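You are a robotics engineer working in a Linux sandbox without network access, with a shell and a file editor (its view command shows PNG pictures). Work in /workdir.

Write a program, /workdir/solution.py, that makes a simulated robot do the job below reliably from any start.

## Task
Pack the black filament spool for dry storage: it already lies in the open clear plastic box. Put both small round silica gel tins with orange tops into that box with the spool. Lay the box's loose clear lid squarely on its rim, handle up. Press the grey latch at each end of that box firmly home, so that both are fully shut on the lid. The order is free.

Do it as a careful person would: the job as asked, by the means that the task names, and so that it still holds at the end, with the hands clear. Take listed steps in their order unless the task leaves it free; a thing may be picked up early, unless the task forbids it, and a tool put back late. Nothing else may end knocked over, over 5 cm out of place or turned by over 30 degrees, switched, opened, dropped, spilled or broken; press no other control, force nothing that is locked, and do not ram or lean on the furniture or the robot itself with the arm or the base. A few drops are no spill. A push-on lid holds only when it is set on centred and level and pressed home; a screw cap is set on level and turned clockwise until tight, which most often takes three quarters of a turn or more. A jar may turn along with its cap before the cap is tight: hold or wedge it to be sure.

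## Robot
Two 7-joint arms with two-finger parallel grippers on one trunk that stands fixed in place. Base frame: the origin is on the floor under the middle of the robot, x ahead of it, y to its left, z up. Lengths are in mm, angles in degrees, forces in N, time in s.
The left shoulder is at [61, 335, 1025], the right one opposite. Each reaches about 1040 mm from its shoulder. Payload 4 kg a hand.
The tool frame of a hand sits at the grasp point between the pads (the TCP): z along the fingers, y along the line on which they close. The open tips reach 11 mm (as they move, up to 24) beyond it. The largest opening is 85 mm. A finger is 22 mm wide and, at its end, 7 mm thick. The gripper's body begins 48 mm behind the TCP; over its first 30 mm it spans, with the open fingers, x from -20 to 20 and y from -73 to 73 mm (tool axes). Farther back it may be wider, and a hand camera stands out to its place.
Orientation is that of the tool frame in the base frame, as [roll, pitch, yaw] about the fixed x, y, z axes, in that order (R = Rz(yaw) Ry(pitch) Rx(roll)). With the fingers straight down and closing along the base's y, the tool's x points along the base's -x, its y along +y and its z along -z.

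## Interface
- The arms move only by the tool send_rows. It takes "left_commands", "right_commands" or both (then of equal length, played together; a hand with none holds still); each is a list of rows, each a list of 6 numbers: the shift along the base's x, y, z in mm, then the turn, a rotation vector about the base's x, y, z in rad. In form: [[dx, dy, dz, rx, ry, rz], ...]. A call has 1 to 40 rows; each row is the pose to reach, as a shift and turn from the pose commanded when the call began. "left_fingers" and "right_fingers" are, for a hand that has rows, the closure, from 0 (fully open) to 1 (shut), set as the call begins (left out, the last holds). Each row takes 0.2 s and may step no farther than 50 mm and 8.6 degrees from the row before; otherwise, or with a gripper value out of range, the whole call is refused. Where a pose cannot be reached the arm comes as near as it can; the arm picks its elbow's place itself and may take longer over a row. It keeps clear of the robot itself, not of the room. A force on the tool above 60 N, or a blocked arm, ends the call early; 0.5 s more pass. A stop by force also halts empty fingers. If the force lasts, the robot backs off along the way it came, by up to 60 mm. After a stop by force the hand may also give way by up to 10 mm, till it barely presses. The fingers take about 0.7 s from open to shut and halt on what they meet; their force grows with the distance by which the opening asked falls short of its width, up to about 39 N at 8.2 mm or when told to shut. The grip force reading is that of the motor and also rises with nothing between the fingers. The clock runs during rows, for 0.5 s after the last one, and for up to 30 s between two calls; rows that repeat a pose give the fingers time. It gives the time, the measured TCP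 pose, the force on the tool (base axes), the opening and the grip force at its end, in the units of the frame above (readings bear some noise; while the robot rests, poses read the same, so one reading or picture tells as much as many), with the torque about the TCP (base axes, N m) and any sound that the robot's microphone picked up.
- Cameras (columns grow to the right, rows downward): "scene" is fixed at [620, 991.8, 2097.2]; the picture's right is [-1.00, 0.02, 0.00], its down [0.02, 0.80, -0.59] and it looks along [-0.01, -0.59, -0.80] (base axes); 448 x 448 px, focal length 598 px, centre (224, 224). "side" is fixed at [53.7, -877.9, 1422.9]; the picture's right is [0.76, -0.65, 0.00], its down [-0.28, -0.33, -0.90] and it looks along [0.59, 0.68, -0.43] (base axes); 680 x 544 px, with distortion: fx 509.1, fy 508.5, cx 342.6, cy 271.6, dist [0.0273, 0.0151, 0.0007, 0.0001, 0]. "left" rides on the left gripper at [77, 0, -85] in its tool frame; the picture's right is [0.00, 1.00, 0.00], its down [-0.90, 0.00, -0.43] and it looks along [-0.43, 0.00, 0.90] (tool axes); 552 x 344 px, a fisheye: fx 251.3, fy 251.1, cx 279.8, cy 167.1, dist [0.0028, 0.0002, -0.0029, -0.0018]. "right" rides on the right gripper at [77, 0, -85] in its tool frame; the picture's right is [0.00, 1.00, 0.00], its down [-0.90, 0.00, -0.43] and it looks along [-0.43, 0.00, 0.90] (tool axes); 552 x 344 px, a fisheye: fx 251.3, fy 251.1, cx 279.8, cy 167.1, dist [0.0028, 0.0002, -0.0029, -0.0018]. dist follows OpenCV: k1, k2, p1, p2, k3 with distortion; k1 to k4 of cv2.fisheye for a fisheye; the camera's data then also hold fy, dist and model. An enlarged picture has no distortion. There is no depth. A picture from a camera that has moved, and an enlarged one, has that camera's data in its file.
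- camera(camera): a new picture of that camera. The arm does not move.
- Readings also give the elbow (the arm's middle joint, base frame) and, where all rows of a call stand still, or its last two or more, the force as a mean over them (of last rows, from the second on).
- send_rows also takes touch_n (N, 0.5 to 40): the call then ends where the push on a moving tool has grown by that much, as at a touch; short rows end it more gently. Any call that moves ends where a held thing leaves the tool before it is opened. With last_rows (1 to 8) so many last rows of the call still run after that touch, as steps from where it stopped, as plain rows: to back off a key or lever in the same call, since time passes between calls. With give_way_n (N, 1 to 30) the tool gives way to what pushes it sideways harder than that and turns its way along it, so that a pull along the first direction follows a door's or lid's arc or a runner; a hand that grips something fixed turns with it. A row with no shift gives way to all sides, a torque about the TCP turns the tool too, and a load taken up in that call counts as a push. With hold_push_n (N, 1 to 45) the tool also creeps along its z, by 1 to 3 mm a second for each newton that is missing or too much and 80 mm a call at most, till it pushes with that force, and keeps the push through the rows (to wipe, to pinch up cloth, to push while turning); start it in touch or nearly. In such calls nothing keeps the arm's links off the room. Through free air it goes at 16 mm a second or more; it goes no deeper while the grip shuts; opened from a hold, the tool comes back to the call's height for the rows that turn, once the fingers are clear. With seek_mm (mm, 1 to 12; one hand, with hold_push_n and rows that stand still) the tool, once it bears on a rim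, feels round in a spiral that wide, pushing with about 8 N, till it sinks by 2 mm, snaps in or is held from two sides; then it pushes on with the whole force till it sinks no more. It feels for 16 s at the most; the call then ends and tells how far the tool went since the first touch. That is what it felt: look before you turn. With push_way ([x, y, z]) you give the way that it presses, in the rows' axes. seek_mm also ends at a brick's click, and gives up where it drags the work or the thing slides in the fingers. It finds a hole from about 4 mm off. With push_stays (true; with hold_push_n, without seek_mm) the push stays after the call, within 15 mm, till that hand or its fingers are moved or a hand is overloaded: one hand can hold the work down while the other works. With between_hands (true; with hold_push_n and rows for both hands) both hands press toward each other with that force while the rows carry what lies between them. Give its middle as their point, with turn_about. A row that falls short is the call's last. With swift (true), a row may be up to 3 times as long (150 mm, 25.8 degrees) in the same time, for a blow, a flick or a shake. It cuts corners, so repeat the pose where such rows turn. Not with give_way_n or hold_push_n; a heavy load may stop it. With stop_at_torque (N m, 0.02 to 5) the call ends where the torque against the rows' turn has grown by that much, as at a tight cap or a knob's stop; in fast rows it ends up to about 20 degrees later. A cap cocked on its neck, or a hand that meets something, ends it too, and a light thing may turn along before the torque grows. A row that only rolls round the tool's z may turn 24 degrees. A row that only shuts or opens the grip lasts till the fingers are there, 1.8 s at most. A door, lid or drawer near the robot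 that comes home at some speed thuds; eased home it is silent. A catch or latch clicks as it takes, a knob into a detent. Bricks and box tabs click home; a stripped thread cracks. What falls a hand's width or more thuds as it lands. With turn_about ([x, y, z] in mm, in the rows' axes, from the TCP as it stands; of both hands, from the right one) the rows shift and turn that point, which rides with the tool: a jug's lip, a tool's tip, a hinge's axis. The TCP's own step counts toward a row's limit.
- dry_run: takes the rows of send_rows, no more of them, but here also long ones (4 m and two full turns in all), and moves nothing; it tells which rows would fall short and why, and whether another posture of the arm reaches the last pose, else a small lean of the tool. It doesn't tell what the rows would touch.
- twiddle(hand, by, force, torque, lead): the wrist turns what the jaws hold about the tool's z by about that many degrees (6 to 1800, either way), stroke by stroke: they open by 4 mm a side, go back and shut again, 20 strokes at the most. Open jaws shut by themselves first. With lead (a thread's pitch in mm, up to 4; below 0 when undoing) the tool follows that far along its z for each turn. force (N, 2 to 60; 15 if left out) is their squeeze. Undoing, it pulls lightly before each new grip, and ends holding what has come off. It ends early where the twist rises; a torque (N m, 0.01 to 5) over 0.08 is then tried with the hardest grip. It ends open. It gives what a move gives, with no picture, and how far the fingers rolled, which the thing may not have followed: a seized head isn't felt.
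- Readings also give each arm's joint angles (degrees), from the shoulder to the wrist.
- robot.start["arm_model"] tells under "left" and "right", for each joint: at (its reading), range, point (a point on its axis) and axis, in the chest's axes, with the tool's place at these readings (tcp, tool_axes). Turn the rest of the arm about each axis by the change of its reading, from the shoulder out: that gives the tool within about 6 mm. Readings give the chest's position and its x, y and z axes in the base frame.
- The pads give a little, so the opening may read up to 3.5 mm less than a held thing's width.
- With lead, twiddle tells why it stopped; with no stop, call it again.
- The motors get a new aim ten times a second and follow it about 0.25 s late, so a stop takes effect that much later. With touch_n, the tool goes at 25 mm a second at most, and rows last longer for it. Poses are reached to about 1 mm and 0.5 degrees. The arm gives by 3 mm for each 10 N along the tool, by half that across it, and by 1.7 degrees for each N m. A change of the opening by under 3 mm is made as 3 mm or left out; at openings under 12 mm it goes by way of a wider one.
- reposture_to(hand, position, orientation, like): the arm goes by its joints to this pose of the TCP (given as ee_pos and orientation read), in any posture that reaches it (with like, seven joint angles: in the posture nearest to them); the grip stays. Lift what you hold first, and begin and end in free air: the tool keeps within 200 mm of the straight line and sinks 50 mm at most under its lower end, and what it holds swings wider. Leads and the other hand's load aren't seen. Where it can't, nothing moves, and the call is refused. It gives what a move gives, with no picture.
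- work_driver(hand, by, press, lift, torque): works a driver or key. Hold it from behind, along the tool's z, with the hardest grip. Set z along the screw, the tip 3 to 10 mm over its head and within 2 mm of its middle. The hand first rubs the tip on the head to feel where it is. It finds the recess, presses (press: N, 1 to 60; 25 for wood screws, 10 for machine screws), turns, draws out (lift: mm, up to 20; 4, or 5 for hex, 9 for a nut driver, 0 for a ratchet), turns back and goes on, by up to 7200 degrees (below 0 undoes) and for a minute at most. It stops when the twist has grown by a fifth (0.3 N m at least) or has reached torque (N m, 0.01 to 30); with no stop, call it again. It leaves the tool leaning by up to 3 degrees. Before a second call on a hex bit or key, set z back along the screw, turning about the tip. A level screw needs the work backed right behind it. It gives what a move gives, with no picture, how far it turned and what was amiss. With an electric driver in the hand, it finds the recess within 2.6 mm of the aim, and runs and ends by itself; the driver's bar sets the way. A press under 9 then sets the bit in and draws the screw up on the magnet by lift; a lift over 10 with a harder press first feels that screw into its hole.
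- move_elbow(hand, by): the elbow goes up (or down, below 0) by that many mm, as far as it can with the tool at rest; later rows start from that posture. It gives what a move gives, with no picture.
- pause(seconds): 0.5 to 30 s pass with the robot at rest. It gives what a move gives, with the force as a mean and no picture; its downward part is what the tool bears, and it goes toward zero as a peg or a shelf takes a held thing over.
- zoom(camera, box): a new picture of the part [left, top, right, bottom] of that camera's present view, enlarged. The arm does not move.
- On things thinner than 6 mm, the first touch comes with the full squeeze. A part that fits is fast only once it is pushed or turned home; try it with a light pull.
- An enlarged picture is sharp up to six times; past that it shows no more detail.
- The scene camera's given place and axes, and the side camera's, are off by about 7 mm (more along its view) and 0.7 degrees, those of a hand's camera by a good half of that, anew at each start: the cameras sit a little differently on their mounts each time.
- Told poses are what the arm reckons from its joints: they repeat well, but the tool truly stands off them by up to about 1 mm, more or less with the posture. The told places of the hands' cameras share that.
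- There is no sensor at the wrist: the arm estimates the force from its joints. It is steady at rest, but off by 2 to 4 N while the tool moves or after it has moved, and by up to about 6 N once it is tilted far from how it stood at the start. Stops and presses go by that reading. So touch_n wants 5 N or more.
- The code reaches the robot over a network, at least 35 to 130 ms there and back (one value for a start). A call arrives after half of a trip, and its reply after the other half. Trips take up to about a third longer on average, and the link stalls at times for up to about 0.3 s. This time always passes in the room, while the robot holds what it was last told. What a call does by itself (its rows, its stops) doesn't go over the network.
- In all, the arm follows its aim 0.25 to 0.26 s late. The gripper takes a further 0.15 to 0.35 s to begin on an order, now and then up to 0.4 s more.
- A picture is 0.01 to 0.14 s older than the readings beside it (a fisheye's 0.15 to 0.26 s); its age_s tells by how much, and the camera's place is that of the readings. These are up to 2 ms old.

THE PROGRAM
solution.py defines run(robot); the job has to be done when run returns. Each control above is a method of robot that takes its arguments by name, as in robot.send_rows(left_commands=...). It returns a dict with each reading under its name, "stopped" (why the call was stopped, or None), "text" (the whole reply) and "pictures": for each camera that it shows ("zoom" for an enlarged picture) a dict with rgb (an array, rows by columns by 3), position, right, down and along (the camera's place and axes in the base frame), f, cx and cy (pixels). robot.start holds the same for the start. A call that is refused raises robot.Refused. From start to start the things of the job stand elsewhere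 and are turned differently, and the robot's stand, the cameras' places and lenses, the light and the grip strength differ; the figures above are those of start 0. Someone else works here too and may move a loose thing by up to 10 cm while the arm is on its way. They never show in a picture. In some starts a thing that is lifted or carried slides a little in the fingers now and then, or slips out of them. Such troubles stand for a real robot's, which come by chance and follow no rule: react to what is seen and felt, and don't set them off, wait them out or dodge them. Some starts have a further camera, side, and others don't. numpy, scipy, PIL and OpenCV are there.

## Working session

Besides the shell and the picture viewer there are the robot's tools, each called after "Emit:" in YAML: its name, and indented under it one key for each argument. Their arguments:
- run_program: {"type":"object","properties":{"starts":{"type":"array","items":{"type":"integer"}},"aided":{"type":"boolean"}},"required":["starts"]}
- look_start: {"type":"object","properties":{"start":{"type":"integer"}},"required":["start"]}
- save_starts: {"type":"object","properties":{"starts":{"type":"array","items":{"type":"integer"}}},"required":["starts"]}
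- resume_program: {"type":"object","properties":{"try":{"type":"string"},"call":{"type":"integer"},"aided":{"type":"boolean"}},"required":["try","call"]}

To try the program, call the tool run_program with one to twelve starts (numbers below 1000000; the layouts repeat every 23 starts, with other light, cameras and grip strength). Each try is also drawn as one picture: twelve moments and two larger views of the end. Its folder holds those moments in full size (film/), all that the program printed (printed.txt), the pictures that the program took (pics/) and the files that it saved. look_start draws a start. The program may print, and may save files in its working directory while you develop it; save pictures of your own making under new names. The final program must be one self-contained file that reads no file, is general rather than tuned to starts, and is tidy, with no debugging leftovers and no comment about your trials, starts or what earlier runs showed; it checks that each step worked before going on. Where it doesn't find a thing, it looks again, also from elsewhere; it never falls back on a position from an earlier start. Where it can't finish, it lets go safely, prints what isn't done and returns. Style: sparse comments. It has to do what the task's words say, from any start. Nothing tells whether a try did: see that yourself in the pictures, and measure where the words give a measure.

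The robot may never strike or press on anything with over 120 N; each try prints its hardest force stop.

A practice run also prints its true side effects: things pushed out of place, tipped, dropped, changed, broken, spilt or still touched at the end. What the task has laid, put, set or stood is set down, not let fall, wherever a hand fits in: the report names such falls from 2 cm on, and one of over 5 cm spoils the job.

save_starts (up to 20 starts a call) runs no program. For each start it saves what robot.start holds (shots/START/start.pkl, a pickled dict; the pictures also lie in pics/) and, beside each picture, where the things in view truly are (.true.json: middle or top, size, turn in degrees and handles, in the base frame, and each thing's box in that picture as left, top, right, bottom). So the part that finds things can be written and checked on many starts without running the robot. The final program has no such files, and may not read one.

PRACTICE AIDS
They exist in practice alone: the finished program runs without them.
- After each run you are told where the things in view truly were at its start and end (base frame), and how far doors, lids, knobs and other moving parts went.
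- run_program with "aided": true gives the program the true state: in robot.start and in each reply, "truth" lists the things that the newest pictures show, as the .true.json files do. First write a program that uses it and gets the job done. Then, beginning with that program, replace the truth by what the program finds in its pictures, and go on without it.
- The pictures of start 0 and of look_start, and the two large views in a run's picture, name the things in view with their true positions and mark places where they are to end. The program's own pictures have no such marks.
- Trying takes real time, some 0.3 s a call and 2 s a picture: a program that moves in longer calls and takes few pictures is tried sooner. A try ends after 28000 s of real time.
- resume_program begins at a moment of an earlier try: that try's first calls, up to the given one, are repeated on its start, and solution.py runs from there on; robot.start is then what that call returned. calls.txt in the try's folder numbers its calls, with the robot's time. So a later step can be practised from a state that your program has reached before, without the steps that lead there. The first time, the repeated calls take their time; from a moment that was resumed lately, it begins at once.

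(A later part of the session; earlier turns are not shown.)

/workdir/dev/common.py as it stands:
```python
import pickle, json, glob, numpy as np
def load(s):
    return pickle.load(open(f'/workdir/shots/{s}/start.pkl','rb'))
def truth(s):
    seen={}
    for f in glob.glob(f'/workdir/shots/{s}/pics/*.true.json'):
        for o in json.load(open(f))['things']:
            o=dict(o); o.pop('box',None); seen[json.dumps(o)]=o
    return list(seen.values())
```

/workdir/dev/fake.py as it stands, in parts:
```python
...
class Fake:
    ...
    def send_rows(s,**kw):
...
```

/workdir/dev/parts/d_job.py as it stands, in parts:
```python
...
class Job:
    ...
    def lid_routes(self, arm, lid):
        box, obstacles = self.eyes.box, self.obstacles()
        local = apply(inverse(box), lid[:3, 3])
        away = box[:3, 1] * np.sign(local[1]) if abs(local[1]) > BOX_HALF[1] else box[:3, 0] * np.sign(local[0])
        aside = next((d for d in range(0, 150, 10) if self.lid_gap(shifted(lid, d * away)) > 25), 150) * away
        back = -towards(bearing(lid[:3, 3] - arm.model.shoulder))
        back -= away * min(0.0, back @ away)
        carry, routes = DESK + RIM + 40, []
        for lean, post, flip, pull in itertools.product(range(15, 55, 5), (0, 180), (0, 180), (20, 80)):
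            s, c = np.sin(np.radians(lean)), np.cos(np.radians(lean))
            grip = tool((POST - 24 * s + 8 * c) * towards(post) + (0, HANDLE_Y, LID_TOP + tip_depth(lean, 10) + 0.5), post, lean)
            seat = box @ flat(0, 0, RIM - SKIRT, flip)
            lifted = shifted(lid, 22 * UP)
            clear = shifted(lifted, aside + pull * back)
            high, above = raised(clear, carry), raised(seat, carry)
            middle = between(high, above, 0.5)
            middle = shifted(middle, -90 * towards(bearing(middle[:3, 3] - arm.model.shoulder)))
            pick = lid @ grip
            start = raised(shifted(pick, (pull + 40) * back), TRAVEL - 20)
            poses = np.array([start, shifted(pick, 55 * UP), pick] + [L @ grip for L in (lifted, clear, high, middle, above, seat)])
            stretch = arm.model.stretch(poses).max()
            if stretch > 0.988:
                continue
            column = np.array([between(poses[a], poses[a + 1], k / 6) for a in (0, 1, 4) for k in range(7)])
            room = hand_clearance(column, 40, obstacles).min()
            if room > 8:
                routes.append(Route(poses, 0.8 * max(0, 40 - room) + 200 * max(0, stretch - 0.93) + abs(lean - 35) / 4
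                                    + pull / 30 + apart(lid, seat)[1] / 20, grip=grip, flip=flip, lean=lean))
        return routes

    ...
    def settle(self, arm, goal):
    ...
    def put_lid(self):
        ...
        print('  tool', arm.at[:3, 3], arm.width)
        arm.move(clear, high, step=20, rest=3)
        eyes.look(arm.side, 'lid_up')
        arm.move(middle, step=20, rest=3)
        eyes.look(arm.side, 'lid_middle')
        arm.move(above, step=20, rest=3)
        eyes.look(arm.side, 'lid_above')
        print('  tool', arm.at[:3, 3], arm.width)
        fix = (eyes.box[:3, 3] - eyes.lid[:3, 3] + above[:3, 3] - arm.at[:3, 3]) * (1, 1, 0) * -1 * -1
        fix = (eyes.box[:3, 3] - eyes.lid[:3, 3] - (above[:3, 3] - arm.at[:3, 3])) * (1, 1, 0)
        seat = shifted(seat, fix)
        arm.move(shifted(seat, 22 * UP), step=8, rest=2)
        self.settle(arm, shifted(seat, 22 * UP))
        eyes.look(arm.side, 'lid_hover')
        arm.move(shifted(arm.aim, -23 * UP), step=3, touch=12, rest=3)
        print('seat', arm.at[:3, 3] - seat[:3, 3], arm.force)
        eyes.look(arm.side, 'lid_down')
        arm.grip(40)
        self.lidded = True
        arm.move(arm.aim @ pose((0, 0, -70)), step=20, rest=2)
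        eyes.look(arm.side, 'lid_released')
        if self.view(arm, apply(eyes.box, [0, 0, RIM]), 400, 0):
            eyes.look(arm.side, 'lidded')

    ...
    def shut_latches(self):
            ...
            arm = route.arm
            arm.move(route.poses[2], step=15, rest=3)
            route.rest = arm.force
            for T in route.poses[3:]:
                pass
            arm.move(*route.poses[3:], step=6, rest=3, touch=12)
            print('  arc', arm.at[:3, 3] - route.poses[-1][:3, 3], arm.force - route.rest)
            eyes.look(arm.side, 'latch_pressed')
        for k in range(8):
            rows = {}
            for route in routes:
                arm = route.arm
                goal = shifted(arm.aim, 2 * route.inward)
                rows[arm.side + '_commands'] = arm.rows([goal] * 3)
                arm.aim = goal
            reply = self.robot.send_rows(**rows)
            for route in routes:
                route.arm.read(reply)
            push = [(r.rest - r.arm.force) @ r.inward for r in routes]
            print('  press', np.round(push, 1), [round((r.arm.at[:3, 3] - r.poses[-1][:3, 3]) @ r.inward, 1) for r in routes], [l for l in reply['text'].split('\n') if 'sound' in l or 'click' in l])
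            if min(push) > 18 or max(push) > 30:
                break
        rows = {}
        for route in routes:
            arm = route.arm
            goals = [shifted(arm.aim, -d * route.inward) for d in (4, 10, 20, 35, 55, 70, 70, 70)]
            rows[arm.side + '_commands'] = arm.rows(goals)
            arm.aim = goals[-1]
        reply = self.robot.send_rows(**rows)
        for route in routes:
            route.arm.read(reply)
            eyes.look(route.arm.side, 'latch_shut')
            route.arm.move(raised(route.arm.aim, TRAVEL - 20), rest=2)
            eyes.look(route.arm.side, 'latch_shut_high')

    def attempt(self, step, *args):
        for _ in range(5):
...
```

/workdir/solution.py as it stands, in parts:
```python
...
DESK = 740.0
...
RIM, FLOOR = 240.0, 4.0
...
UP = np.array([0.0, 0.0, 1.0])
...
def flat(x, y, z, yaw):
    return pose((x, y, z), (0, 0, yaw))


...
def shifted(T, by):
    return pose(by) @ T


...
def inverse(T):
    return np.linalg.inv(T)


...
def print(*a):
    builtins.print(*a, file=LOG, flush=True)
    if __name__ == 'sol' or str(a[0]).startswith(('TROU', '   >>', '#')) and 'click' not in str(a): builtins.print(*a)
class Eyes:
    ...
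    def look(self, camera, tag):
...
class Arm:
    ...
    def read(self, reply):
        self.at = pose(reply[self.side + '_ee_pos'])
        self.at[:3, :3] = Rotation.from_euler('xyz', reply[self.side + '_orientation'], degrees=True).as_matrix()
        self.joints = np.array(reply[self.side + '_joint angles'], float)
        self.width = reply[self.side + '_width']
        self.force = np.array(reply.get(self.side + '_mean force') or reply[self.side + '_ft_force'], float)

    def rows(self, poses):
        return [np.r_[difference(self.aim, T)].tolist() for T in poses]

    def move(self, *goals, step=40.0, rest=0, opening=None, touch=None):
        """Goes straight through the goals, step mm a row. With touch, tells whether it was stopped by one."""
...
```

View /workdir/dev/m1.png

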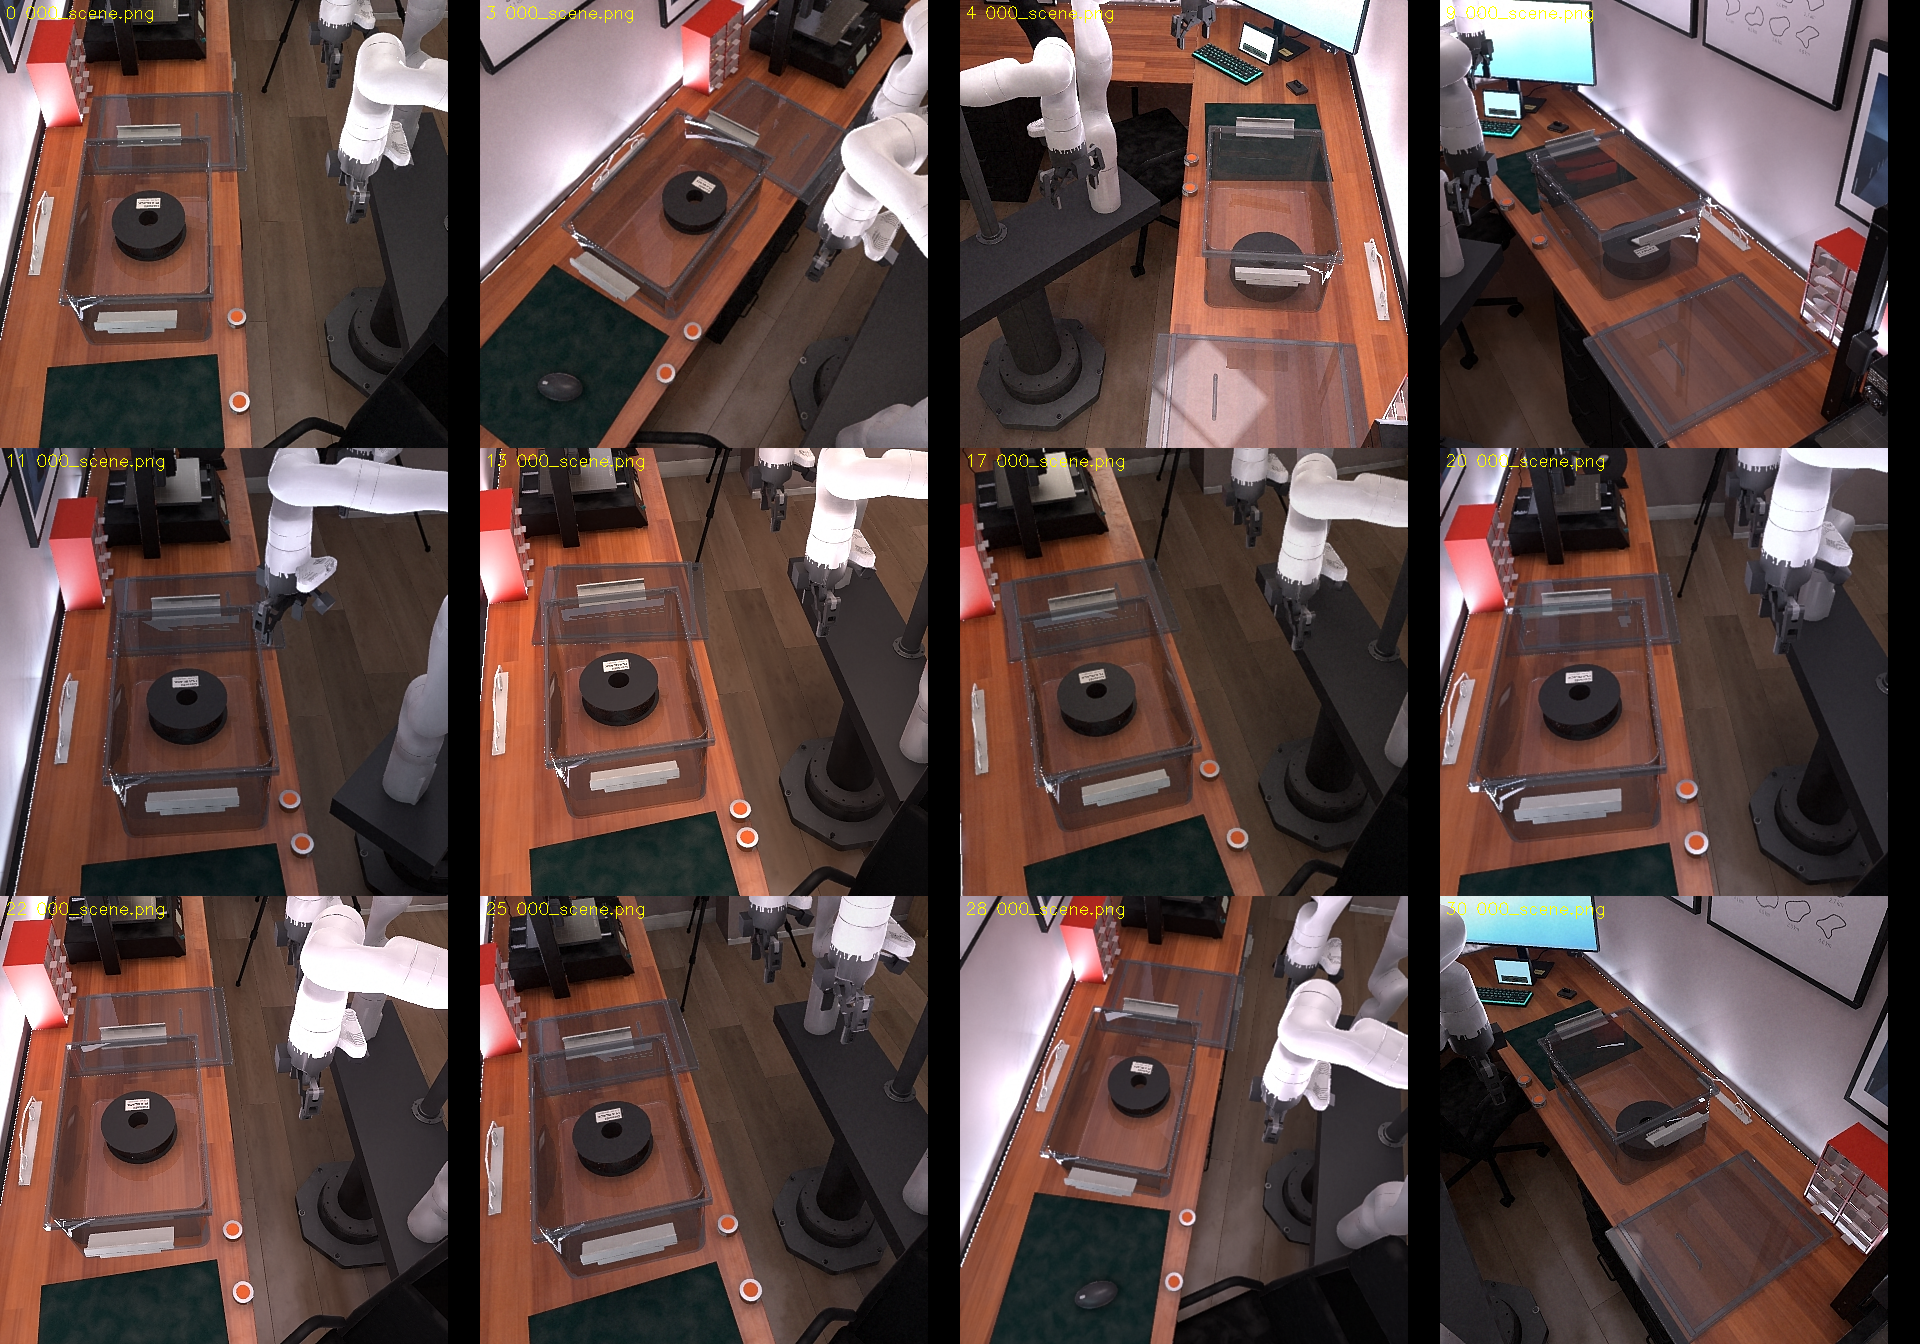

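View /workdir/dev/m.png

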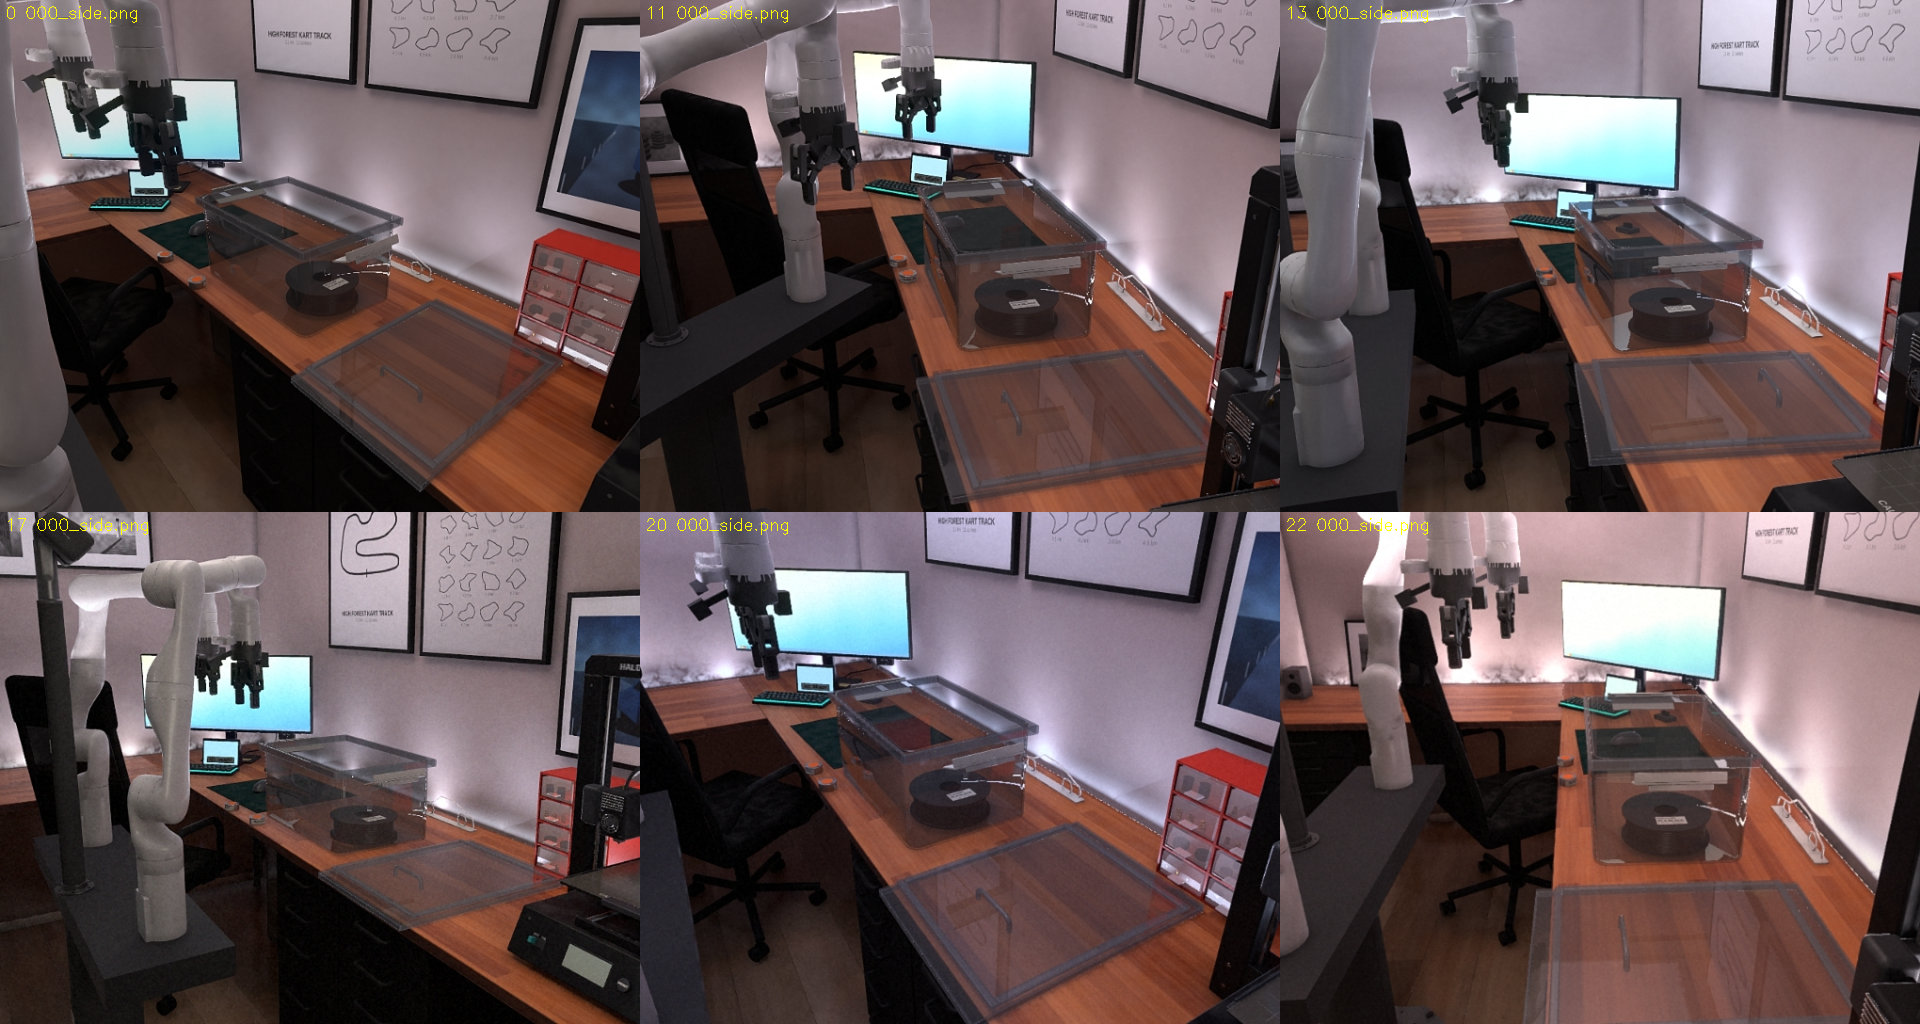

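```bash
cd /workdir; python3 - <<'P'
p='dev/parts/d_job.py'; s=open(p).read()
s=s.replace("carry, routes = DESK + RIM + 40, []","carry, routes = DESK + RIM + 55, []")
old=s[s.index("        fix = (eyes.box[:3, 3] - eyes.lid[:3, 3] + above"):s.index("        eyes.look(arm.side, 'lid_down')")]
new='''        eyes.look('scene', 'lid_above_scene')
        fix = (eyes.box[:3, 3] - eyes.lid[:3, 3] - (above[:3, 3] - arm.at[:3, 3])) * (1, 1, 0)
        seat = shifted(seat, fix)
        arm.move(shifted(seat, 25 * UP), step=8, rest=2)
        self.settle(arm, shifted(seat, 25 * UP))
        eyes.look(arm.side, 'lid_hover')
        print('#hover', (np.array(eyes.lid_raw['centre']) - eyes.box[:3, 3]).round(), eyes.lid_raw['tilt'])
        arm.move(shifted(arm.aim, -27 * UP), step=4, touch=7, rest=2)
        for radius in (4, 8, 12):
            centre, chain = eyes.box, []
            for k in range(40):
                r, a = radius * min(1, (k + 1) / 10, (39 - k) / 6), k * 2 * np.pi / 13
                chain.append(centre @ flat(r * np.cos(a), r * np.sin(a), 0, r / 8 * np.sin(k * np.pi / 4)) @ inverse(centre) @ arm.aim)
            reply = self.robot.send_rows(**{arm.side + '_commands': arm.rows(chain)}, hold_push_n=6, push_way=[0, 0, -1])
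            arm.read(reply); arm.aim = arm.at
            print('#seat', radius, (arm.at[:3, 3] - seat[:3, 3]).round(1))
            if arm.at[2, 3] - seat[2, 3] < 1.5:
                break
'''
s=s.replace(old,new)
s=s.replace("        for k in range(8):\n            rows = {}","        for k in range(14):\n            rows = {}")
s=s.replace("            eyes.look(route.arm.side, 'latch_shut_high')\n","            eyes.look(route.arm.side, 'latch_shut_high')\n        eyes.look('scene', 'end_scene')\n")
s=s.replace("            if min(push) > 18 or max(push) > 30:\n                break\n","            if min(push) > 18 or max(push) > 30:\n                break\n        print('#press', k, np.round(push, 1), [round((r.arm.at[:3, 3] - r.poses[-1][:3, 3]) @ r.inward, 1) for r in routes])\n")
open(p,'w').write(s)
P
cat dev/parts/{a_geom,b_aided,c_motion,d_job}.py > solution.py; cat dev/fake.py | head -80
```

```text
# kinematic stand-in for the robot: checks plans without the simulator
import sys, time, numpy as np, importlib.util
from common import *
from scipy.spatial.transform import Rotation
def loadsol():
    spec=importlib.util.spec_from_file_location('sol','/workdir/solution.py'); m=importlib.util.module_from_spec(spec); spec.loader.exec_module(m); return m
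S=loadsol()
class Fake:
    fake=True
    class Refused(Exception): pass
    def __init__(s,n):
        s.start=load(n); s.T=truth(n); s.start['truth']=s.T
        s.k={a:S.Kinematics(s.start,a) for a in('left','right')}; s.q={a:s.k[a].zero[None].copy() for a in s.k}
        s.aim={a:s.k[a].forward(s.q[a])[0][0] for a in s.k}; s.w={a:85 for a in s.k}; s.t=0; s.held={}
    def reply(s):
        r={'stopped':None,'text':'t: 0','t':s.t,'truth':s.T}
        for a in s.k:
            T=s.k[a].forward(s.q[a])[0][0]
            r[a+'_ee_pos']=T[:3,3]; r[a+'_orientation']=Rotation.from_matrix(T[:3,:3]).as_euler('xyz',degrees=True)
            r[a+'_joint angles']=s.q[a][0].round(); r[a+'_width']=s.w[a]; r[a+'_ft_force']=[0,0,0]
        return r
    def send_rows(s,**kw):
        for a in s.k:
            if a+'_fingers' in kw:
                s.w[a]=85*(1-kw[a+'_fingers'])
                if kw[a+'_fingers']<1: s.held.pop(a,None)
                else:
                    for o in s.T:
                        P=S.flat(*o.get('centre',[0,0,0]),o.get('yaw',0))
                        if o['name']=='silica gel tin' and np.linalg.norm(P[:3,3]-s.aim[a][:3,3])<30: s.w[a]=47; s.held[a]=(o,S.inverse(s.aim[a])@P)
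                        if o['name']=='low storage box lid' and np.linalg.norm(S.apply(P,[0,-100,18])-s.aim[a][:3,3])<55: s.w[a]=10; s.held[a]=(o,S.inverse(s.aim[a])@P)
            base=s.aim[a]; prev=base
            for row in kw.get(a+'_commands',[]):
                T=base.copy(); T[:3,3]+=row[:3]; T[:3,:3]=Rotation.from_rotvec(row[3:]).as_matrix()@T[:3,:3]
                d,an=S.apart(prev,T); assert d<=50 and an<=8.6,(d,an); prev=T
                s.q[a],e,_=s.k[a].approach(s.q[a],T[None],5); s.aim[a]=T; s.t+=.2
            if a in s.held:
                o,G=s.held[a]; P=s.aim[a]@G; o['centre']=P[:3,3].round(1).tolist(); o['yaw']=round(S.yaw_of(P),1)
        return s.reply()
    def reposture_to(s,hand,position,orientation,like):
        s.q[hand]=np.array([like]); s.aim[hand]=s.k[hand].forward(s.q[hand])[0][0]; s.t+=5; return s.reply()
    def camera(s,camera):
        r=s.reply(); r['pictures']={camera:{'position':[0,0,0]}}; return r
if __name__=='__main__':
    for n in sys.argv[1:]:
        t=time.time(); f=Fake(int(n)); print('=====',n); S.run(f); print('cpu',time.time()-t,'robot',f.t)
```

Emit:
run_program:
  starts: [7,8,9,10,11,12,13,14]
  aided: true

```text
start 7: the program ran to its end; ended at 225 s after 122 calls; force stops 0; side effects: none; picture: runs/014_start7/film.png
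truly, at the start (base frame, mm): silica gel tin middle [530.0, 450.0, 751.0], turned -90.0 degrees; low storage box top [750.0, 100.0, 744.0], turned 0.0 degrees; silica gel tin middle [532.0, 327.0, 751.0], turned -26.0 degrees; low storage box lid middle [730.0, -400.0, 765.0], turned -90.0 degrees; low storage box rim top [750.0, 100.0, 980.0], turned 0.0 degrees; low storage box front latch middle [750.0, -182.0, 950.0], turned to 70.0 degrees (shut 0.0, open 70.0); low storage box back latch middle [750.0, 382.0, 950.0], turned to 70.0 degrees (shut 0.0, open 70.0)
truly, at the end (base frame, mm): silica gel tin middle [726.0, 226.0, 755.0], turned -90.0 degrees; low storage box top [750.0, 99.0, 744.0], turned 0.0 degrees; silica gel tin middle [800.0, 176.0, 755.0], turned -11.0 degrees; low storage box lid middle [751.0, 98.0, 993.0], turned 0.0 degrees; low storage box rim top [750.0, 99.0, 980.0], turned 0.0 degrees; low storage box front latch middle [751.0, -154.0, 972.0], turned to 0.0 degrees (shut 0.0, open 70.0); low storage box back latch middle [750.0, 353.0, 972.0], turned to 0.0 degrees (shut 0.0, open 70.0); shaft coupler middle [1016.0, -464.0, 949.0], turned -90.0 degrees; mouse mat middle [775.0, 585.0, 741.0], turned -87.0 degrees; filament spool middle [760.0, -9.0, 775.0], turned 0.0 degrees; mouse middle [730.0, 625.0, 761.0], turned -65.0 degrees; shaft coupler middle [1019.0, -498.0, 949.0], turned -107.0 degrees; bed spring middle [1014.0, -461.0, 884.0], turned -97.0 degrees; low storage box middle [750.0, 99.0, 860.0], turned 0.0 degrees; bed spring middle [1013.0, -487.0, 884.0], turned -87.0 degrees; orange organiser top row left drawer middle [1054.0, -498.0, 948.0], slid to 0.0 (shut 0.0, open 80.0)
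truly, parts that move: low storage box front latch turns from 0 (shut) to 70 (open) degrees: 70 at the start, -0 to 70 on the way, 0 at the end; low storage box back latch turns from 0 (shut) to 70 (open) degrees: 70 at the start, -0 to 70 on the way, 0 at the end; desk light power switch slides from 0 (shut) to 14 (open) mm: 14 at the start, 14 to 14 on the way, 14 at the end; mouse wheel turns from 0 (shut) to 360 (open) degrees: 0 at the start, 0 to 0 on the way, 0 at the end; left desk unit top drawer slides from 0 (shut) to 400 (open) mm: 0 at the start, 0 to 0 on the way, 0 at the end; left desk unit fourth drawer slides from 0 (shut) to 400 (open) mm: 0 at the start, 0 to 0 on the way, 0 at the end; orange organiser top row left drawer slides from 0 (shut) to 80 (open) mm: 0 at the start, 0 to 0 on the way, 0 at the end; orange organiser second row left drawer slides from 0 (shut) to 80 (open) mm: 0 at the start, 0 to 0 on the way, 0 at the end
#hover [  0.   0. 274.] 2
   >> 152.4 ["stopped in row 11 (right hand): the force on the tool changed by as much as was asked; t
#seat 4 [-0.4 -2.1  0.4]
#press 11 [19.7 24.6] [-0.2, 2.0]

start 8: the program ran to its end; ended at 243 s after 128 calls; force stops 0; side effects: none; picture: runs/014_start8/film.png
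truly, at the start (base frame, mm): silica gel tin middle [530.0, 500.0, 751.0], turned -90.0 degrees; low storage box top [750.0, 150.0, 744.0], turned 0.0 degrees; silica gel tin middle [530.0, 430.0, 751.0], turned -90.0 degrees; low storage box lid middle [700.0, -337.0, 765.0], turned -94.0 degrees; low storage box rim top [750.0, 150.0, 980.0], turned 0.0 degrees; low storage box front latch middle [750.0, -132.0, 950.0], turned to 70.0 degrees (shut 0.0, open 70.0); low storage box back latch middle [750.0, 432.0, 950.0], turned to 70.0 degrees (shut 0.0, open 70.0)
truly, at the end (base frame, mm): silica gel tin middle [706.0, 289.0, 755.0], turned -128.0 degrees; low storage box top [731.0, 164.0, 744.0], turned 0.0 degrees; silica gel tin middle [756.0, 239.0, 755.0], turned -150.0 degrees; low storage box lid middle [745.0, 117.0, 1091.0], turned 1.0 degrees; low storage box rim top [731.0, 164.0, 980.0], turned 0.0 degrees; low storage box front latch middle [730.0, -102.0, 968.0], turned to 24.7 degrees (shut 0.0, open 70.0); low storage box back latch middle [731.0, 417.0, 972.0], turned to 0.0 degrees (shut 0.0, open 70.0); mouse middle [730.0, 675.0, 761.0], turned -65.0 degrees; mouse mat middle [775.0, 635.0, 741.0], turned -87.0 degrees; filament spool middle [741.0, 56.0, 775.0], turned 0.0 degrees; shaft coupler middle [1016.0, -414.0, 949.0], turned -90.0 degrees; low storage box middle [731.0, 164.0, 860.0], turned 0.0 degrees; shaft coupler middle [1019.0, -448.0, 949.0], turned -107.0 degrees; bed spring middle [1014.0, -411.0, 884.0], turned -97.0 degrees; bed spring middle [1013.0, -437.0, 884.0], turned -87.0 degrees; orange organiser top row left drawer middle [1054.0, -448.0, 948.0], slid to 0.0 (shut 0.0, open 80.0)
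truly, parts that move: low storage box front latch turns from 0 (shut) to 70 (open) degrees: 70 at the start, 24.5 to 70 on the way, 24.7 at the end; low storage box back latch turns from 0 (shut) to 70 (open) degrees: 70 at the start, -0 to 70 on the way, 0 at the end; left desk unit top drawer slides from 0 (shut) to 400 (open) mm: 0 at the start, 0 to 0 on the way, 0 at the end; left desk unit fourth drawer slides from 0 (shut) to 400 (open) mm: 0 at the start, 0 to 0 on the way, 0 at the end; mouse wheel turns from 0 (shut) to 360 (open) degrees: 0 at the start, 0 to 0 on the way, 0 at the end; left desk unit middle drawer slides from 0 (shut) to 400 (open) mm: 0 at the start, 0 to 0 on the way, 0 at the end; orange organiser top row left drawer slides from 0 (shut) to 80 (open) mm: 0 at the start, 0 to 0 on the way, 0 at the end; middle desk unit top drawer slides from 0 (shut) to 400 (open) mm: 0 at the start, 0 to 0 on the way, 0 at the end
#hover [ 17. -17. 273.] 3
   >> 156.8 ["stopped in row 7 (right hand): the force on the tool changed by as much as was asked; th
#seat 4 [ 0.8 -1.7  9.2]
#seat 8 [ 1.  -1.5  8.1]
#seat 12 [-0.1 -1.2  8.5]
   >> 218.9 ["stopped in row 13 (right hand): the force on the tool changed by as much as was asked; t
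#press 13 [16.8 17.1] [0.5, -9.0]

start 9: the program ran to its end; ended at 225 s after 127 calls; force stops 0; side effects: none; picture: runs/014_start9/film.png
truly, at the start (base frame, mm): silica gel tin middle [92.0, 658.0, 751.0], turned -45.0 degrees; low storage box top [495.0, 566.0, 744.0], turned 45.0 degrees; silica gel tin middle [276.0, 491.0, 751.0], turned 124.0 degrees; low storage box lid middle [834.0, 198.0, 765.0], turned -45.0 degrees; low storage box rim top [495.0, 566.0, 980.0], turned 45.0 degrees; low storage box front latch middle [695.0, 366.0, 950.0], turned to 70.0 degrees (shut 0.0, open 70.0); low storage box back latch middle [295.0, 765.0, 950.0], turned to 70.0 degrees (shut 0.0, open 70.0)
truly, at the end (base frame, mm): silica gel tin middle [367.0, 625.0, 755.0], turned -45.0 degrees; low storage box top [491.0, 572.0, 744.0], turned 45.0 degrees; silica gel tin middle [453.0, 685.0, 755.0], turned 121.0 degrees; low storage box lid middle [848.0, 288.0, 765.0], turned -26.0 degrees; low storage box rim top [491.0, 572.0, 980.0], turned 45.0 degrees; low storage box front latch middle [672.0, 395.0, 972.0], turned to 0.0 degrees (shut 0.0, open 70.0); low storage box back latch middle [311.0, 750.0, 972.0], turned to 0.0 degrees (shut 0.0, open 70.0); mouse wheel middle [120.0, 951.0, 770.0], turned to 0.0 degrees (shut 0.0, open 360.0); mouse mat middle [170.0, 926.0, 741.0], turned -42.0 degrees; mouse middle [110.0, 923.0, 761.0], turned -20.0 degrees; filament spool middle [575.0, 503.0, 775.0], turned 45.0 degrees; low storage box middle [491.0, 572.0, 860.0], turned 45.0 degrees; shaft coupler middle [1096.0, 341.0, 949.0], turned -42.0 degrees
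truly, parts that move: low storage box front latch turns from 0 (shut) to 70 (open) degrees: 70 at the start, -0 to 70 on the way, 0 at the end; low storage box back latch turns from 0 (shut) to 70 (open) degrees: 70 at the start, -0 to 70 on the way, 0 at the end; mouse wheel turns from 0 (shut) to 360 (open) degrees: 0 at the start, 0 to 0 on the way, 0 at the end; desk light power switch slides from 0 (shut) to 14 (open) mm: 14 at the start, 14 to 14 on the way, 14 at the end; left desk unit top drawer slides from 0 (shut) to 400 (open) mm: 0 at the start, 0 to 0 on the way, 0 at the end; left desk unit fourth drawer slides from 0 (shut) to 400 (open) mm: 0 at the start, 0 to 0 on the way, 0 at the end; middle desk unit top drawer slides from 0 (shut) to 400 (open) mm: 0 at the start, 0 to 0 on the way, 0 at the end; middle desk unit fourth drawer slides from 0 (shut) to 400 (open) mm: 0 at the start, 0 to 0 on the way, 0 at the end
   >> 137.9 ['stopped in row 18 (left hand): the held thing left the tool; the commanded pose is now t
TROUBLE the left arm stopped short: stopped in row 18 (left hand): the held thing left the tool; the commanded pose is now the measured one
TROUBLE the lid is out of reach
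TROUBLE the lid is out of reach
TROUBLE the lid is out of reach
TROUBLE the lid is out of reach
#press 13 [29.4 18.3] [3.8, 2.8]

start 10: the program ran to its end; ended at 239 s after 135 calls; force stops 0; side effects: none; picture: runs/014_start10/film.png
truly, at the start (base frame, mm): silica gel tin middle [577.0, 531.0, 751.0], turned -90.0 degrees; low storage box top [800.0, 150.0, 744.0], turned 0.0 degrees; silica gel tin middle [588.0, 312.0, 751.0], turned 161.0 degrees; low storage box lid middle [780.0, -350.0, 765.0], turned -90.0 degrees; low storage box rim top [800.0, 150.0, 980.0], turned 0.0 degrees; low storage box front latch middle [800.0, -132.0, 950.0], turned to 70.0 degrees (shut 0.0, open 70.0); low storage box back latch middle [800.0, 432.0, 950.0], turned to 70.0 degrees (shut 0.0, open 70.0)
truly, at the end (base frame, mm): silica gel tin middle [801.0, 270.0, 755.0], turned -97.0 degrees; low storage box top [802.0, 145.0, 744.0], turned 1.0 degrees; silica gel tin middle [851.0, 220.0, 755.0], turned 169.0 degrees; low storage box lid middle [802.0, 145.0, 993.0], turned 1.0 degrees; low storage box rim top [802.0, 145.0, 980.0], turned 1.0 degrees; low storage box front latch middle [805.0, -108.0, 972.0], turned to 0.0 degrees (shut 0.0, open 70.0); low storage box back latch middle [799.0, 398.0, 972.0], turned to 0.0 degrees (shut 0.0, open 70.0); filament spool middle [813.0, 37.0, 775.0], turned 1.0 degrees; shaft coupler middle [1067.0, -414.0, 949.0], turned -90.0 degrees; mouse mat middle [825.0, 635.0, 741.0], turned -87.0 degrees; mouse wheel middle [807.0, 688.0, 770.0], turned to 0.0 degrees (shut 0.0, open 360.0); mouse middle [780.0, 675.0, 761.0], turned -65.0 degrees; low storage box middle [802.0, 145.0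, 860.0], turned 1.0 degrees; shaft coupler middle [1069.0, -448.0, 949.0], turned -107.0 degrees; bed spring middle [1064.0, -411.0, 884.0], turned -97.0 degrees; bed spring middle [1063.0, -437.0, 884.0], turned -87.0 degrees
truly, parts that move: low storage box front latch turns from 0 (shut) to 70 (open) degrees: 70 at the start, -0 to 70 on the way, 0 at the end; low storage box back latch turns from 0 (shut) to 70 (open) degrees: 70 at the start, -0 to 70 on the way, 0 at the end; mouse wheel turns from 0 (shut) to 360 (open) degrees: 0 at the start, 0 to 0 on the way, 0 at the end; desk light power switch slides from 0 (shut) to 14 (open) mm: 14 at the start, 14 to 14 on the way, 14 at the end; office chair seat turns from 0 (shut) to 360 (open) degrees: -0 at the start, -0 to -0 on the way, -0 at the end; left desk unit top drawer slides from 0 (shut) to 400 (open) mm: 0 at the start, 0 to 0 on the way, 0 at the end; left desk unit fourth drawer slides from 0 (shut) to 400 (open) mm: 0 at the start, 0 to 0 on the way, 0 at the end; orange organiser top row left drawer slides from 0 (shut) to 80 (open) mm: 0 at the start, 0 to 0 on the way, 0 at the end
#hover [ -1.   0. 277.] 1
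#seat 4 [ 0.1 -1.  -0.4]
#press 13 [17.7 27.8] [-3.1, -0.7]

start 11: the program ran to its end; ended at 259 s after 125 calls; force stops 0; side effects: box low lid on the floor; picture: runs/014_start11/film.png
truly, at the start (base frame, mm): silica gel tin middle [226.0, 539.0, 751.0], turned 50.0 degrees; low storage box top [495.0, 566.0, 744.0], turned 45.0 degrees; silica gel tin middle [141.0, 608.0, 751.0], turned -45.0 degrees; low storage box lid middle [834.0, 198.0, 765.0], turned -45.0 degrees; low storage box rim top [495.0, 566.0, 980.0], turned 45.0 degrees; low storage box front latch middle [695.0, 366.0, 950.0], turned to 70.0 degrees (shut 0.0, open 70.0); low storage box back latch middle [295.0, 765.0, 950.0], turned to 70.0 degrees (shut 0.0, open 70.0); low storage box middle [495.0, 566.0, 860.0], turned 45.0 degrees
truly, at the end (base frame, mm): silica gel tin middle [466.0, 676.0, 755.0], turned 80.0 degrees; low storage box top [459.0, 570.0, 744.0], turned 44.0 degrees; silica gel tin middle [406.0, 588.0, 755.0], turned -46.0 degrees; low storage box lid middle [645.0, 16.0, 680.0], turned -61.0 degrees; low storage box rim top [459.0, 570.0, 980.0], turned 44.0 degrees; low storage box front latch middle [637.0, 389.0, 972.0], turned to -0.0 degrees (shut 0.0, open 70.0); low storage box back latch middle [282.0, 750.0, 972.0], turned to 0.0 degrees (shut 0.0, open 70.0); mouse middle [110.0, 923.0, 761.0], turned -20.0 degrees; mouse mat middle [170.0, 926.0, 741.0], turned -42.0 degrees; filament spool middle [542.0, 500.0, 775.0], turned 45.0 degrees; low storage box middle [459.0, 570.0, 860.0], turned 44.0 degrees; shaft coupler middle [1082.0, 355.0, 949.0], turned -45.0 degrees
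truly, parts that move: low storage box front latch turns from 0 (shut) to 70 (open) degrees: 70 at the start, 0 to 70 on the way, -0 at the end; low storage box back latch turns from 0 (shut) to 70 (open) degrees: 70 at the start, -0 to 70 on the way, 0 at the end; left desk unit top drawer slides from 0 (shut) to 400 (open) mm: 0 at the start, 0 to 0 on the way, 0 at the end; left desk unit fourth drawer slides from 0 (shut) to 400 (open) mm: 0 at the start, 0 to 0 on the way, 0 at the end; mouse wheel turns from 0 (shut) to 360 (open) degrees: 0 at the start, 0 to 0 on the way, 0 at the end; left desk unit middle drawer slides from 0 (shut) to 400 (open) mm: 0 at the start, 0 to 0 on the way, 0 at the end; middle desk unit top drawer slides from 0 (shut) to 400 (open) mm: 0 at the start, 0 to 0 on the way, 0 at the end; middle desk unit fourth drawer slides from 0 (shut) to 400 (open) mm: 0 at the start, 0 to 0 on the way, 0 at the end
#hover [ 24.  -1. 274.] 3
   >> 170.9 ["stopped in row 7 (left hand): the force on the tool changed by as much as was asked; the
#seat 4 [ 0.9 -0.5  8.6]
#seat 8 [ 2.4 -1.2  8.2]
#seat 12 [ 2.4 -0.1  8.7]
#press 12 [30.5 16.1] [3.2, 0.1]

start 12: the program ran to its end; ended at 277 s after 161 calls; force stops 0; side effects: box low lid on the floor; picture: runs/014_start12/film.png
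truly, at the start (base frame, mm): silica gel tin middle [530.0, 450.0, 751.0], turned -90.0 degrees; low storage box top [750.0, 100.0, 744.0], turned 0.0 degrees; silica gel tin middle [536.0, 253.0, 751.0], turned -153.0 degrees; low storage box lid middle [730.0, -400.0, 765.0], turned -90.0 degrees; low storage box rim top [750.0, 100.0, 980.0], turned 0.0 degrees; low storage box front latch middle [750.0, -182.0, 950.0], turned to 70.0 degrees (shut 0.0, open 70.0); low storage box back latch middle [750.0, 382.0, 950.0], turned to 70.0 degrees (shut 0.0, open 70.0)
truly, at the end (base frame, mm): silica gel tin middle [728.0, 265.0, 755.0], turned -87.0 degrees; low storage box top [758.0, 141.0, 744.0], turned 3.0 degrees; silica gel tin middle [828.0, 245.0, 755.0], turned 167.0 degrees; low storage box lid middle [-30.0, -742.0, 25.0], turned -66.0 degrees; low storage box rim top [758.0, 141.0, 980.0], turned 3.0 degrees; low storage box front latch middle [769.0, -112.0, 972.0], turned to 0.0 degrees (shut 0.0, open 70.0); low storage box back latch middle [746.0, 394.0, 972.0], turned to 0.0 degrees (shut 0.0, open 70.0); mouse middle [732.0, 629.0, 761.0], turned -66.0 degrees; mouse mat middle [776.0, 589.0, 741.0], turned -88.0 degrees; filament spool middle [772.0, 33.0, 775.0], turned 2.0 degrees; low storage box middle [758.0, 141.0, 860.0], turned 3.0 degrees; shaft coupler middle [1018.0, -502.0, 949.0], turned -84.0 degrees; bed spring middle [1016.0, -491.0, 884.0], turned -98.0 degrees; shaft coupler middle [1023.0, -521.0, 949.0], turned -104.0 degrees
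truly, parts that move: low storage box front latch turns from 0 (shut) to 70 (open) degrees: 70 at the start, -0 to 70 on the way, 0 at the end; low storage box back latch turns from 0 (shut) to 70 (open) degrees: 70 at the start, -0 to 70 on the way, 0 at the end; left desk unit top drawer slides from 0 (shut) to 400 (open) mm: 0 at the start, 0 to 0 on the way, 0 at the end; left desk unit fourth drawer slides from 0 (shut) to 400 (open) mm: 0 at the start, 0 to 0 on the way, 0 at the end; mouse wheel turns from 0 (shut) to 360 (open) degrees: 0 at the start, 0 to 0 on the way, 0 at the end; orange organiser top row left drawer slides from 0 (shut) to 80 (open) mm: 0 at the start, 0 to 2.2 on the way, 2.2 at the end; orange organiser second row left drawer slides from 0 (shut) to 80 (open) mm: 0 at the start, 0 to 1 on the way, 1 at the end; middle desk unit top drawer slides from 0 (shut) to 400 (open) mm: 0 at the start, 0 to 0 on the way, 0 at the end
   >> 137.4 ['stopped in row 6 (right hand): the held thing left the tool; the commanded pose is now t
TROUBLE the right arm stopped short: stopped in row 6 (right hand): the held thing left the tool; the commanded pose is now the measured one
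TROUBLE the right arm stopped short: out of reach
TROUBLE the right arm stopped short: out of reach
   >> 193.9 ['stopped in row 10 (right hand): the held thing left the tool; the commanded pose is now 
TROUBLE the right arm stopped short: stopped in row 10 (right hand): the held thing left the tool; the commanded pose is now the measured one
   >> 227.1 ['heard: thud, thud', 'stopped in row 9 (right hand): the held thing left the tool; the co
TROUBLE the right arm stopped short: stopped in row 9 (right hand): the held thing left the tool; the commanded pose is now the measured one
   >> 227.9 ['heard: thud, thud']
   >> 231.6 ['the left upper arm leant on something, up to 15 N']
#press 12 [18.8 22.2] [-0.3, 3.4]

start 13: the program ran to its end; ended at 276 s after 144 calls; force stops 0; side effects: none; picture: runs/014_start13/film.png
truly, at the start (base frame, mm): silica gel tin middle [530.0, 500.0, 751.0], turned -90.0 degrees; low storage box top [750.0, 150.0, 744.0], turned 0.0 degrees; silica gel tin middle [530.0, 430.0, 751.0], turned -90.0 degrees; low storage box lid middle [720.0, -330.0, 765.0], turned 83.0 degrees; low storage box rim top [750.0, 150.0, 980.0], turned 0.0 degrees; low storage box front latch middle [750.0, -132.0, 950.0], turned to 70.0 degrees (shut 0.0, open 70.0); low storage box back latch middle [750.0, 432.0, 950.0], turned to 70.0 degrees (shut 0.0, open 70.0)
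truly, at the end (base frame, mm): silica gel tin middle [750.0, 300.0, 755.0], turned -105.0 degrees; low storage box top [752.0, 149.0, 744.0], turned 0.0 degrees; silica gel tin middle [802.0, 224.0, 755.0], turned -76.0 degrees; low storage box lid middle [752.0, 150.0, 993.0], turned 1.0 degrees; low storage box rim top [752.0, 149.0, 980.0], turned 0.0 degrees; low storage box front latch middle [754.0, -104.0, 972.0], turned to 0.0 degrees (shut 0.0, open 70.0); low storage box back latch middle [750.0, 403.0, 972.0], turned to 0.0 degrees (shut 0.0, open 70.0); shaft coupler middle [1016.0, -414.0, 949.0], turned -90.0 degrees; filament spool middle [762.0, 42.0, 775.0], turned 0.0 degrees; mouse mat middle [775.0, 635.0, 741.0], turned -87.0 degrees; mouse middle [730.0, 675.0, 761.0], turned -65.0 degrees; bed spring middle [1014.0, -411.0, 884.0], turned -97.0 degrees; low storage box middle [752.0, 149.0, 860.0], turned 0.0 degrees; bed spring middle [1013.0, -437.0, 884.0], turned -87.0 degrees; orange organiser top row left drawer middle [1054.0, -448.0, 948.0], slid to 0.0 (shut 0.0, open 80.0); bed spring middle [1013.0, -464.0, 884.0], turned -87.0 degrees
truly, parts that move: low storage box front latch turns from 0 (shut) to 70 (open) degrees: 70 at the start, -0 to 70 on the way, 0 at the end; low storage box back latch turns from 0 (shut) to 70 (open) degrees: 70 at the start, -0 to 70 on the way, 0 at the end; mouse wheel turns from 0 (shut) to 360 (open) degrees: 0 at the start, 0 to 0 on the way, 0 at the end; left desk unit top drawer slides from 0 (shut) to 400 (open) mm: 0 at the start, 0 to 0 on the way, 0 at the end; left desk unit fourth drawer slides from 0 (shut) to 400 (open) mm: 0 at the start, 0 to 0 on the way, 0 at the end; orange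 organiser top row left drawer slides from 0 (shut) to 80 (open) mm: 0 at the start, 0 to 0 on the way, 0 at the end; middle desk unit top drawer slides from 0 (shut) to 400 (open) mm: 0 at the start, 0 to 0 on the way, 0 at the end; orange organiser third row left drawer slides from 0 (shut) to 80 (open) mm: 0 at the start, 0 to 0 on the way, 0 at the end
   >> 68.0 ["stopped in row 9 (left hand): the force on the tool changed by as much as was asked; the
TROUBLE missed the tin
TROUBLE the tin was moved
#hover [ -1.   0. 272.] 3
   >> 210.5 ["stopped in row 11 (right hand): the force on the tool changed by as much as was asked; t
#seat 4 [ 0.8 -2.4  0.7]
#press 11 [18.5 25.8] [-0.4, 1.5]

start 14: the program ran to its end; ended at 259 s after 127 calls; force stops 0; side effects: silica on the floor; silica was dropped, not set down; picture: runs/014_start14/film.png
truly, at the start (base frame, mm): silica gel tin middle [92.0, 658.0, 751.0], turned -45.0 degrees; low storage box top [495.0, 566.0, 744.0], turned 45.0 degrees; silica gel tin middle [242.0, 511.0, 751.0], turned 12.0 degrees; low storage box lid middle [834.0, 198.0, 765.0], turned -45.0 degrees; low storage box rim top [495.0, 566.0, 980.0], turned 45.0 degrees; low storage box front latch middle [694.0, 366.0, 950.0], turned to 70.0 degrees (shut 0.0, open 70.0); low storage box back latch middle [295.0, 765.0, 950.0], turned to 70.0 degrees (shut 0.0, open 70.0)
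truly, at the end (base frame, mm): silica gel tin middle [373.0, 619.0, 755.0], turned -45.0 degrees; silica gel tin middle [549.0, 65.0, 11.0], turned -38.0 degrees; low storage box lid middle [495.0, 567.0, 993.0], turned 45.0 degrees; low storage box rim top [495.0, 566.0, 980.0], turned 45.0 degrees; low storage box front latch middle [674.0, 387.0, 972.0], turned to 0.0 degrees (shut 0.0, open 70.0); low storage box back latch middle [316.0, 745.0, 972.0], turned to 0.0 degrees (shut 0.0, open 70.0); mouse mat middle [169.0, 926.0, 741.0], turned -42.0 degrees; mouse middle [109.0, 923.0, 761.0], turned -20.0 degrees; filament spool middle [578.0, 497.0, 775.0], turned 45.0 degrees; low storage box middle [495.0, 566.0, 860.0], turned 45.0 degrees; shaft coupler middle [1082.0, 356.0, 949.0], turned -45.0 degrees; shaft coupler middle [1108.0, 334.0, 949.0], turned -62.0 degrees; bed spring middle [1078.0, 356.0, 884.0], turned -52.0 degrees
truly, parts that move: low storage box front latch turns from 0 (shut) to 70 (open) degrees: 70 at the start, 0 to 70 on the way, 0 at the end; low storage box back latch turns from 0 (shut) to 70 (open) degrees: 70 at the start, -0 to 70 on the way, 0 at the end; mouse wheel turns from 0 (shut) to 360 (open) degrees: 0 at the start, 0 to 0 on the way, 0 at the end; left desk unit top drawer slides from 0 (shut) to 400 (open) mm: 0 at the start, 0 to 0 on the way, 0 at the end; left desk unit fourth drawer slides from 0 (shut) to 400 (open) mm: 0 at the start, 0 to 0 on the way, 0 at the end; middle desk unit top drawer slides from 0 (shut) to 400 (open) mm: 0 at the start, 0 to 0 on the way, 0 at the end; middle desk unit fourth drawer slides from 0 (shut) to 400 (open) mm: 0 at the start, 0 to 0 on the way, 0 at the end; portal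 printer power switch slides from 0 (shut) to 14 (open) mm: 0 at the start, 0 to 0 on the way, 0 at the end
   >> 57.7 ["stopped in row 6 (left hand): the force on the tool changed by as much as was asked; the
   >> 86.1 ['heard: thud, thud', 'stopped in row 11 (left hand): the held thing left the tool; the co
TROUBLE the left arm stopped short: stopped in row 11 (left hand): the held thing left the tool; the commanded pose is now the measured one
TROUBLE no way to reach a tin
TROUBLE no way to reach a tin
TROUBLE no way to reach a tin
TROUBLE no way to reach a tin
   >> 143.6 ['stopped in row 5 (left hand): the held thing left the tool; the commanded pose is now th
TROUBLE the left arm stopped short: stopped in row 5 (left hand): the held thing left the tool; the commanded pose is now the measured one
#hover [  0.   0. 275.] 1
   >> 189.6 ["stopped in row 11 (left hand): the force on the tool changed by as much as was asked; th
#seat 4 [0.2 0.2 0.7]
#press 11 [27.2 18.5] [3.0, 2.1]
```

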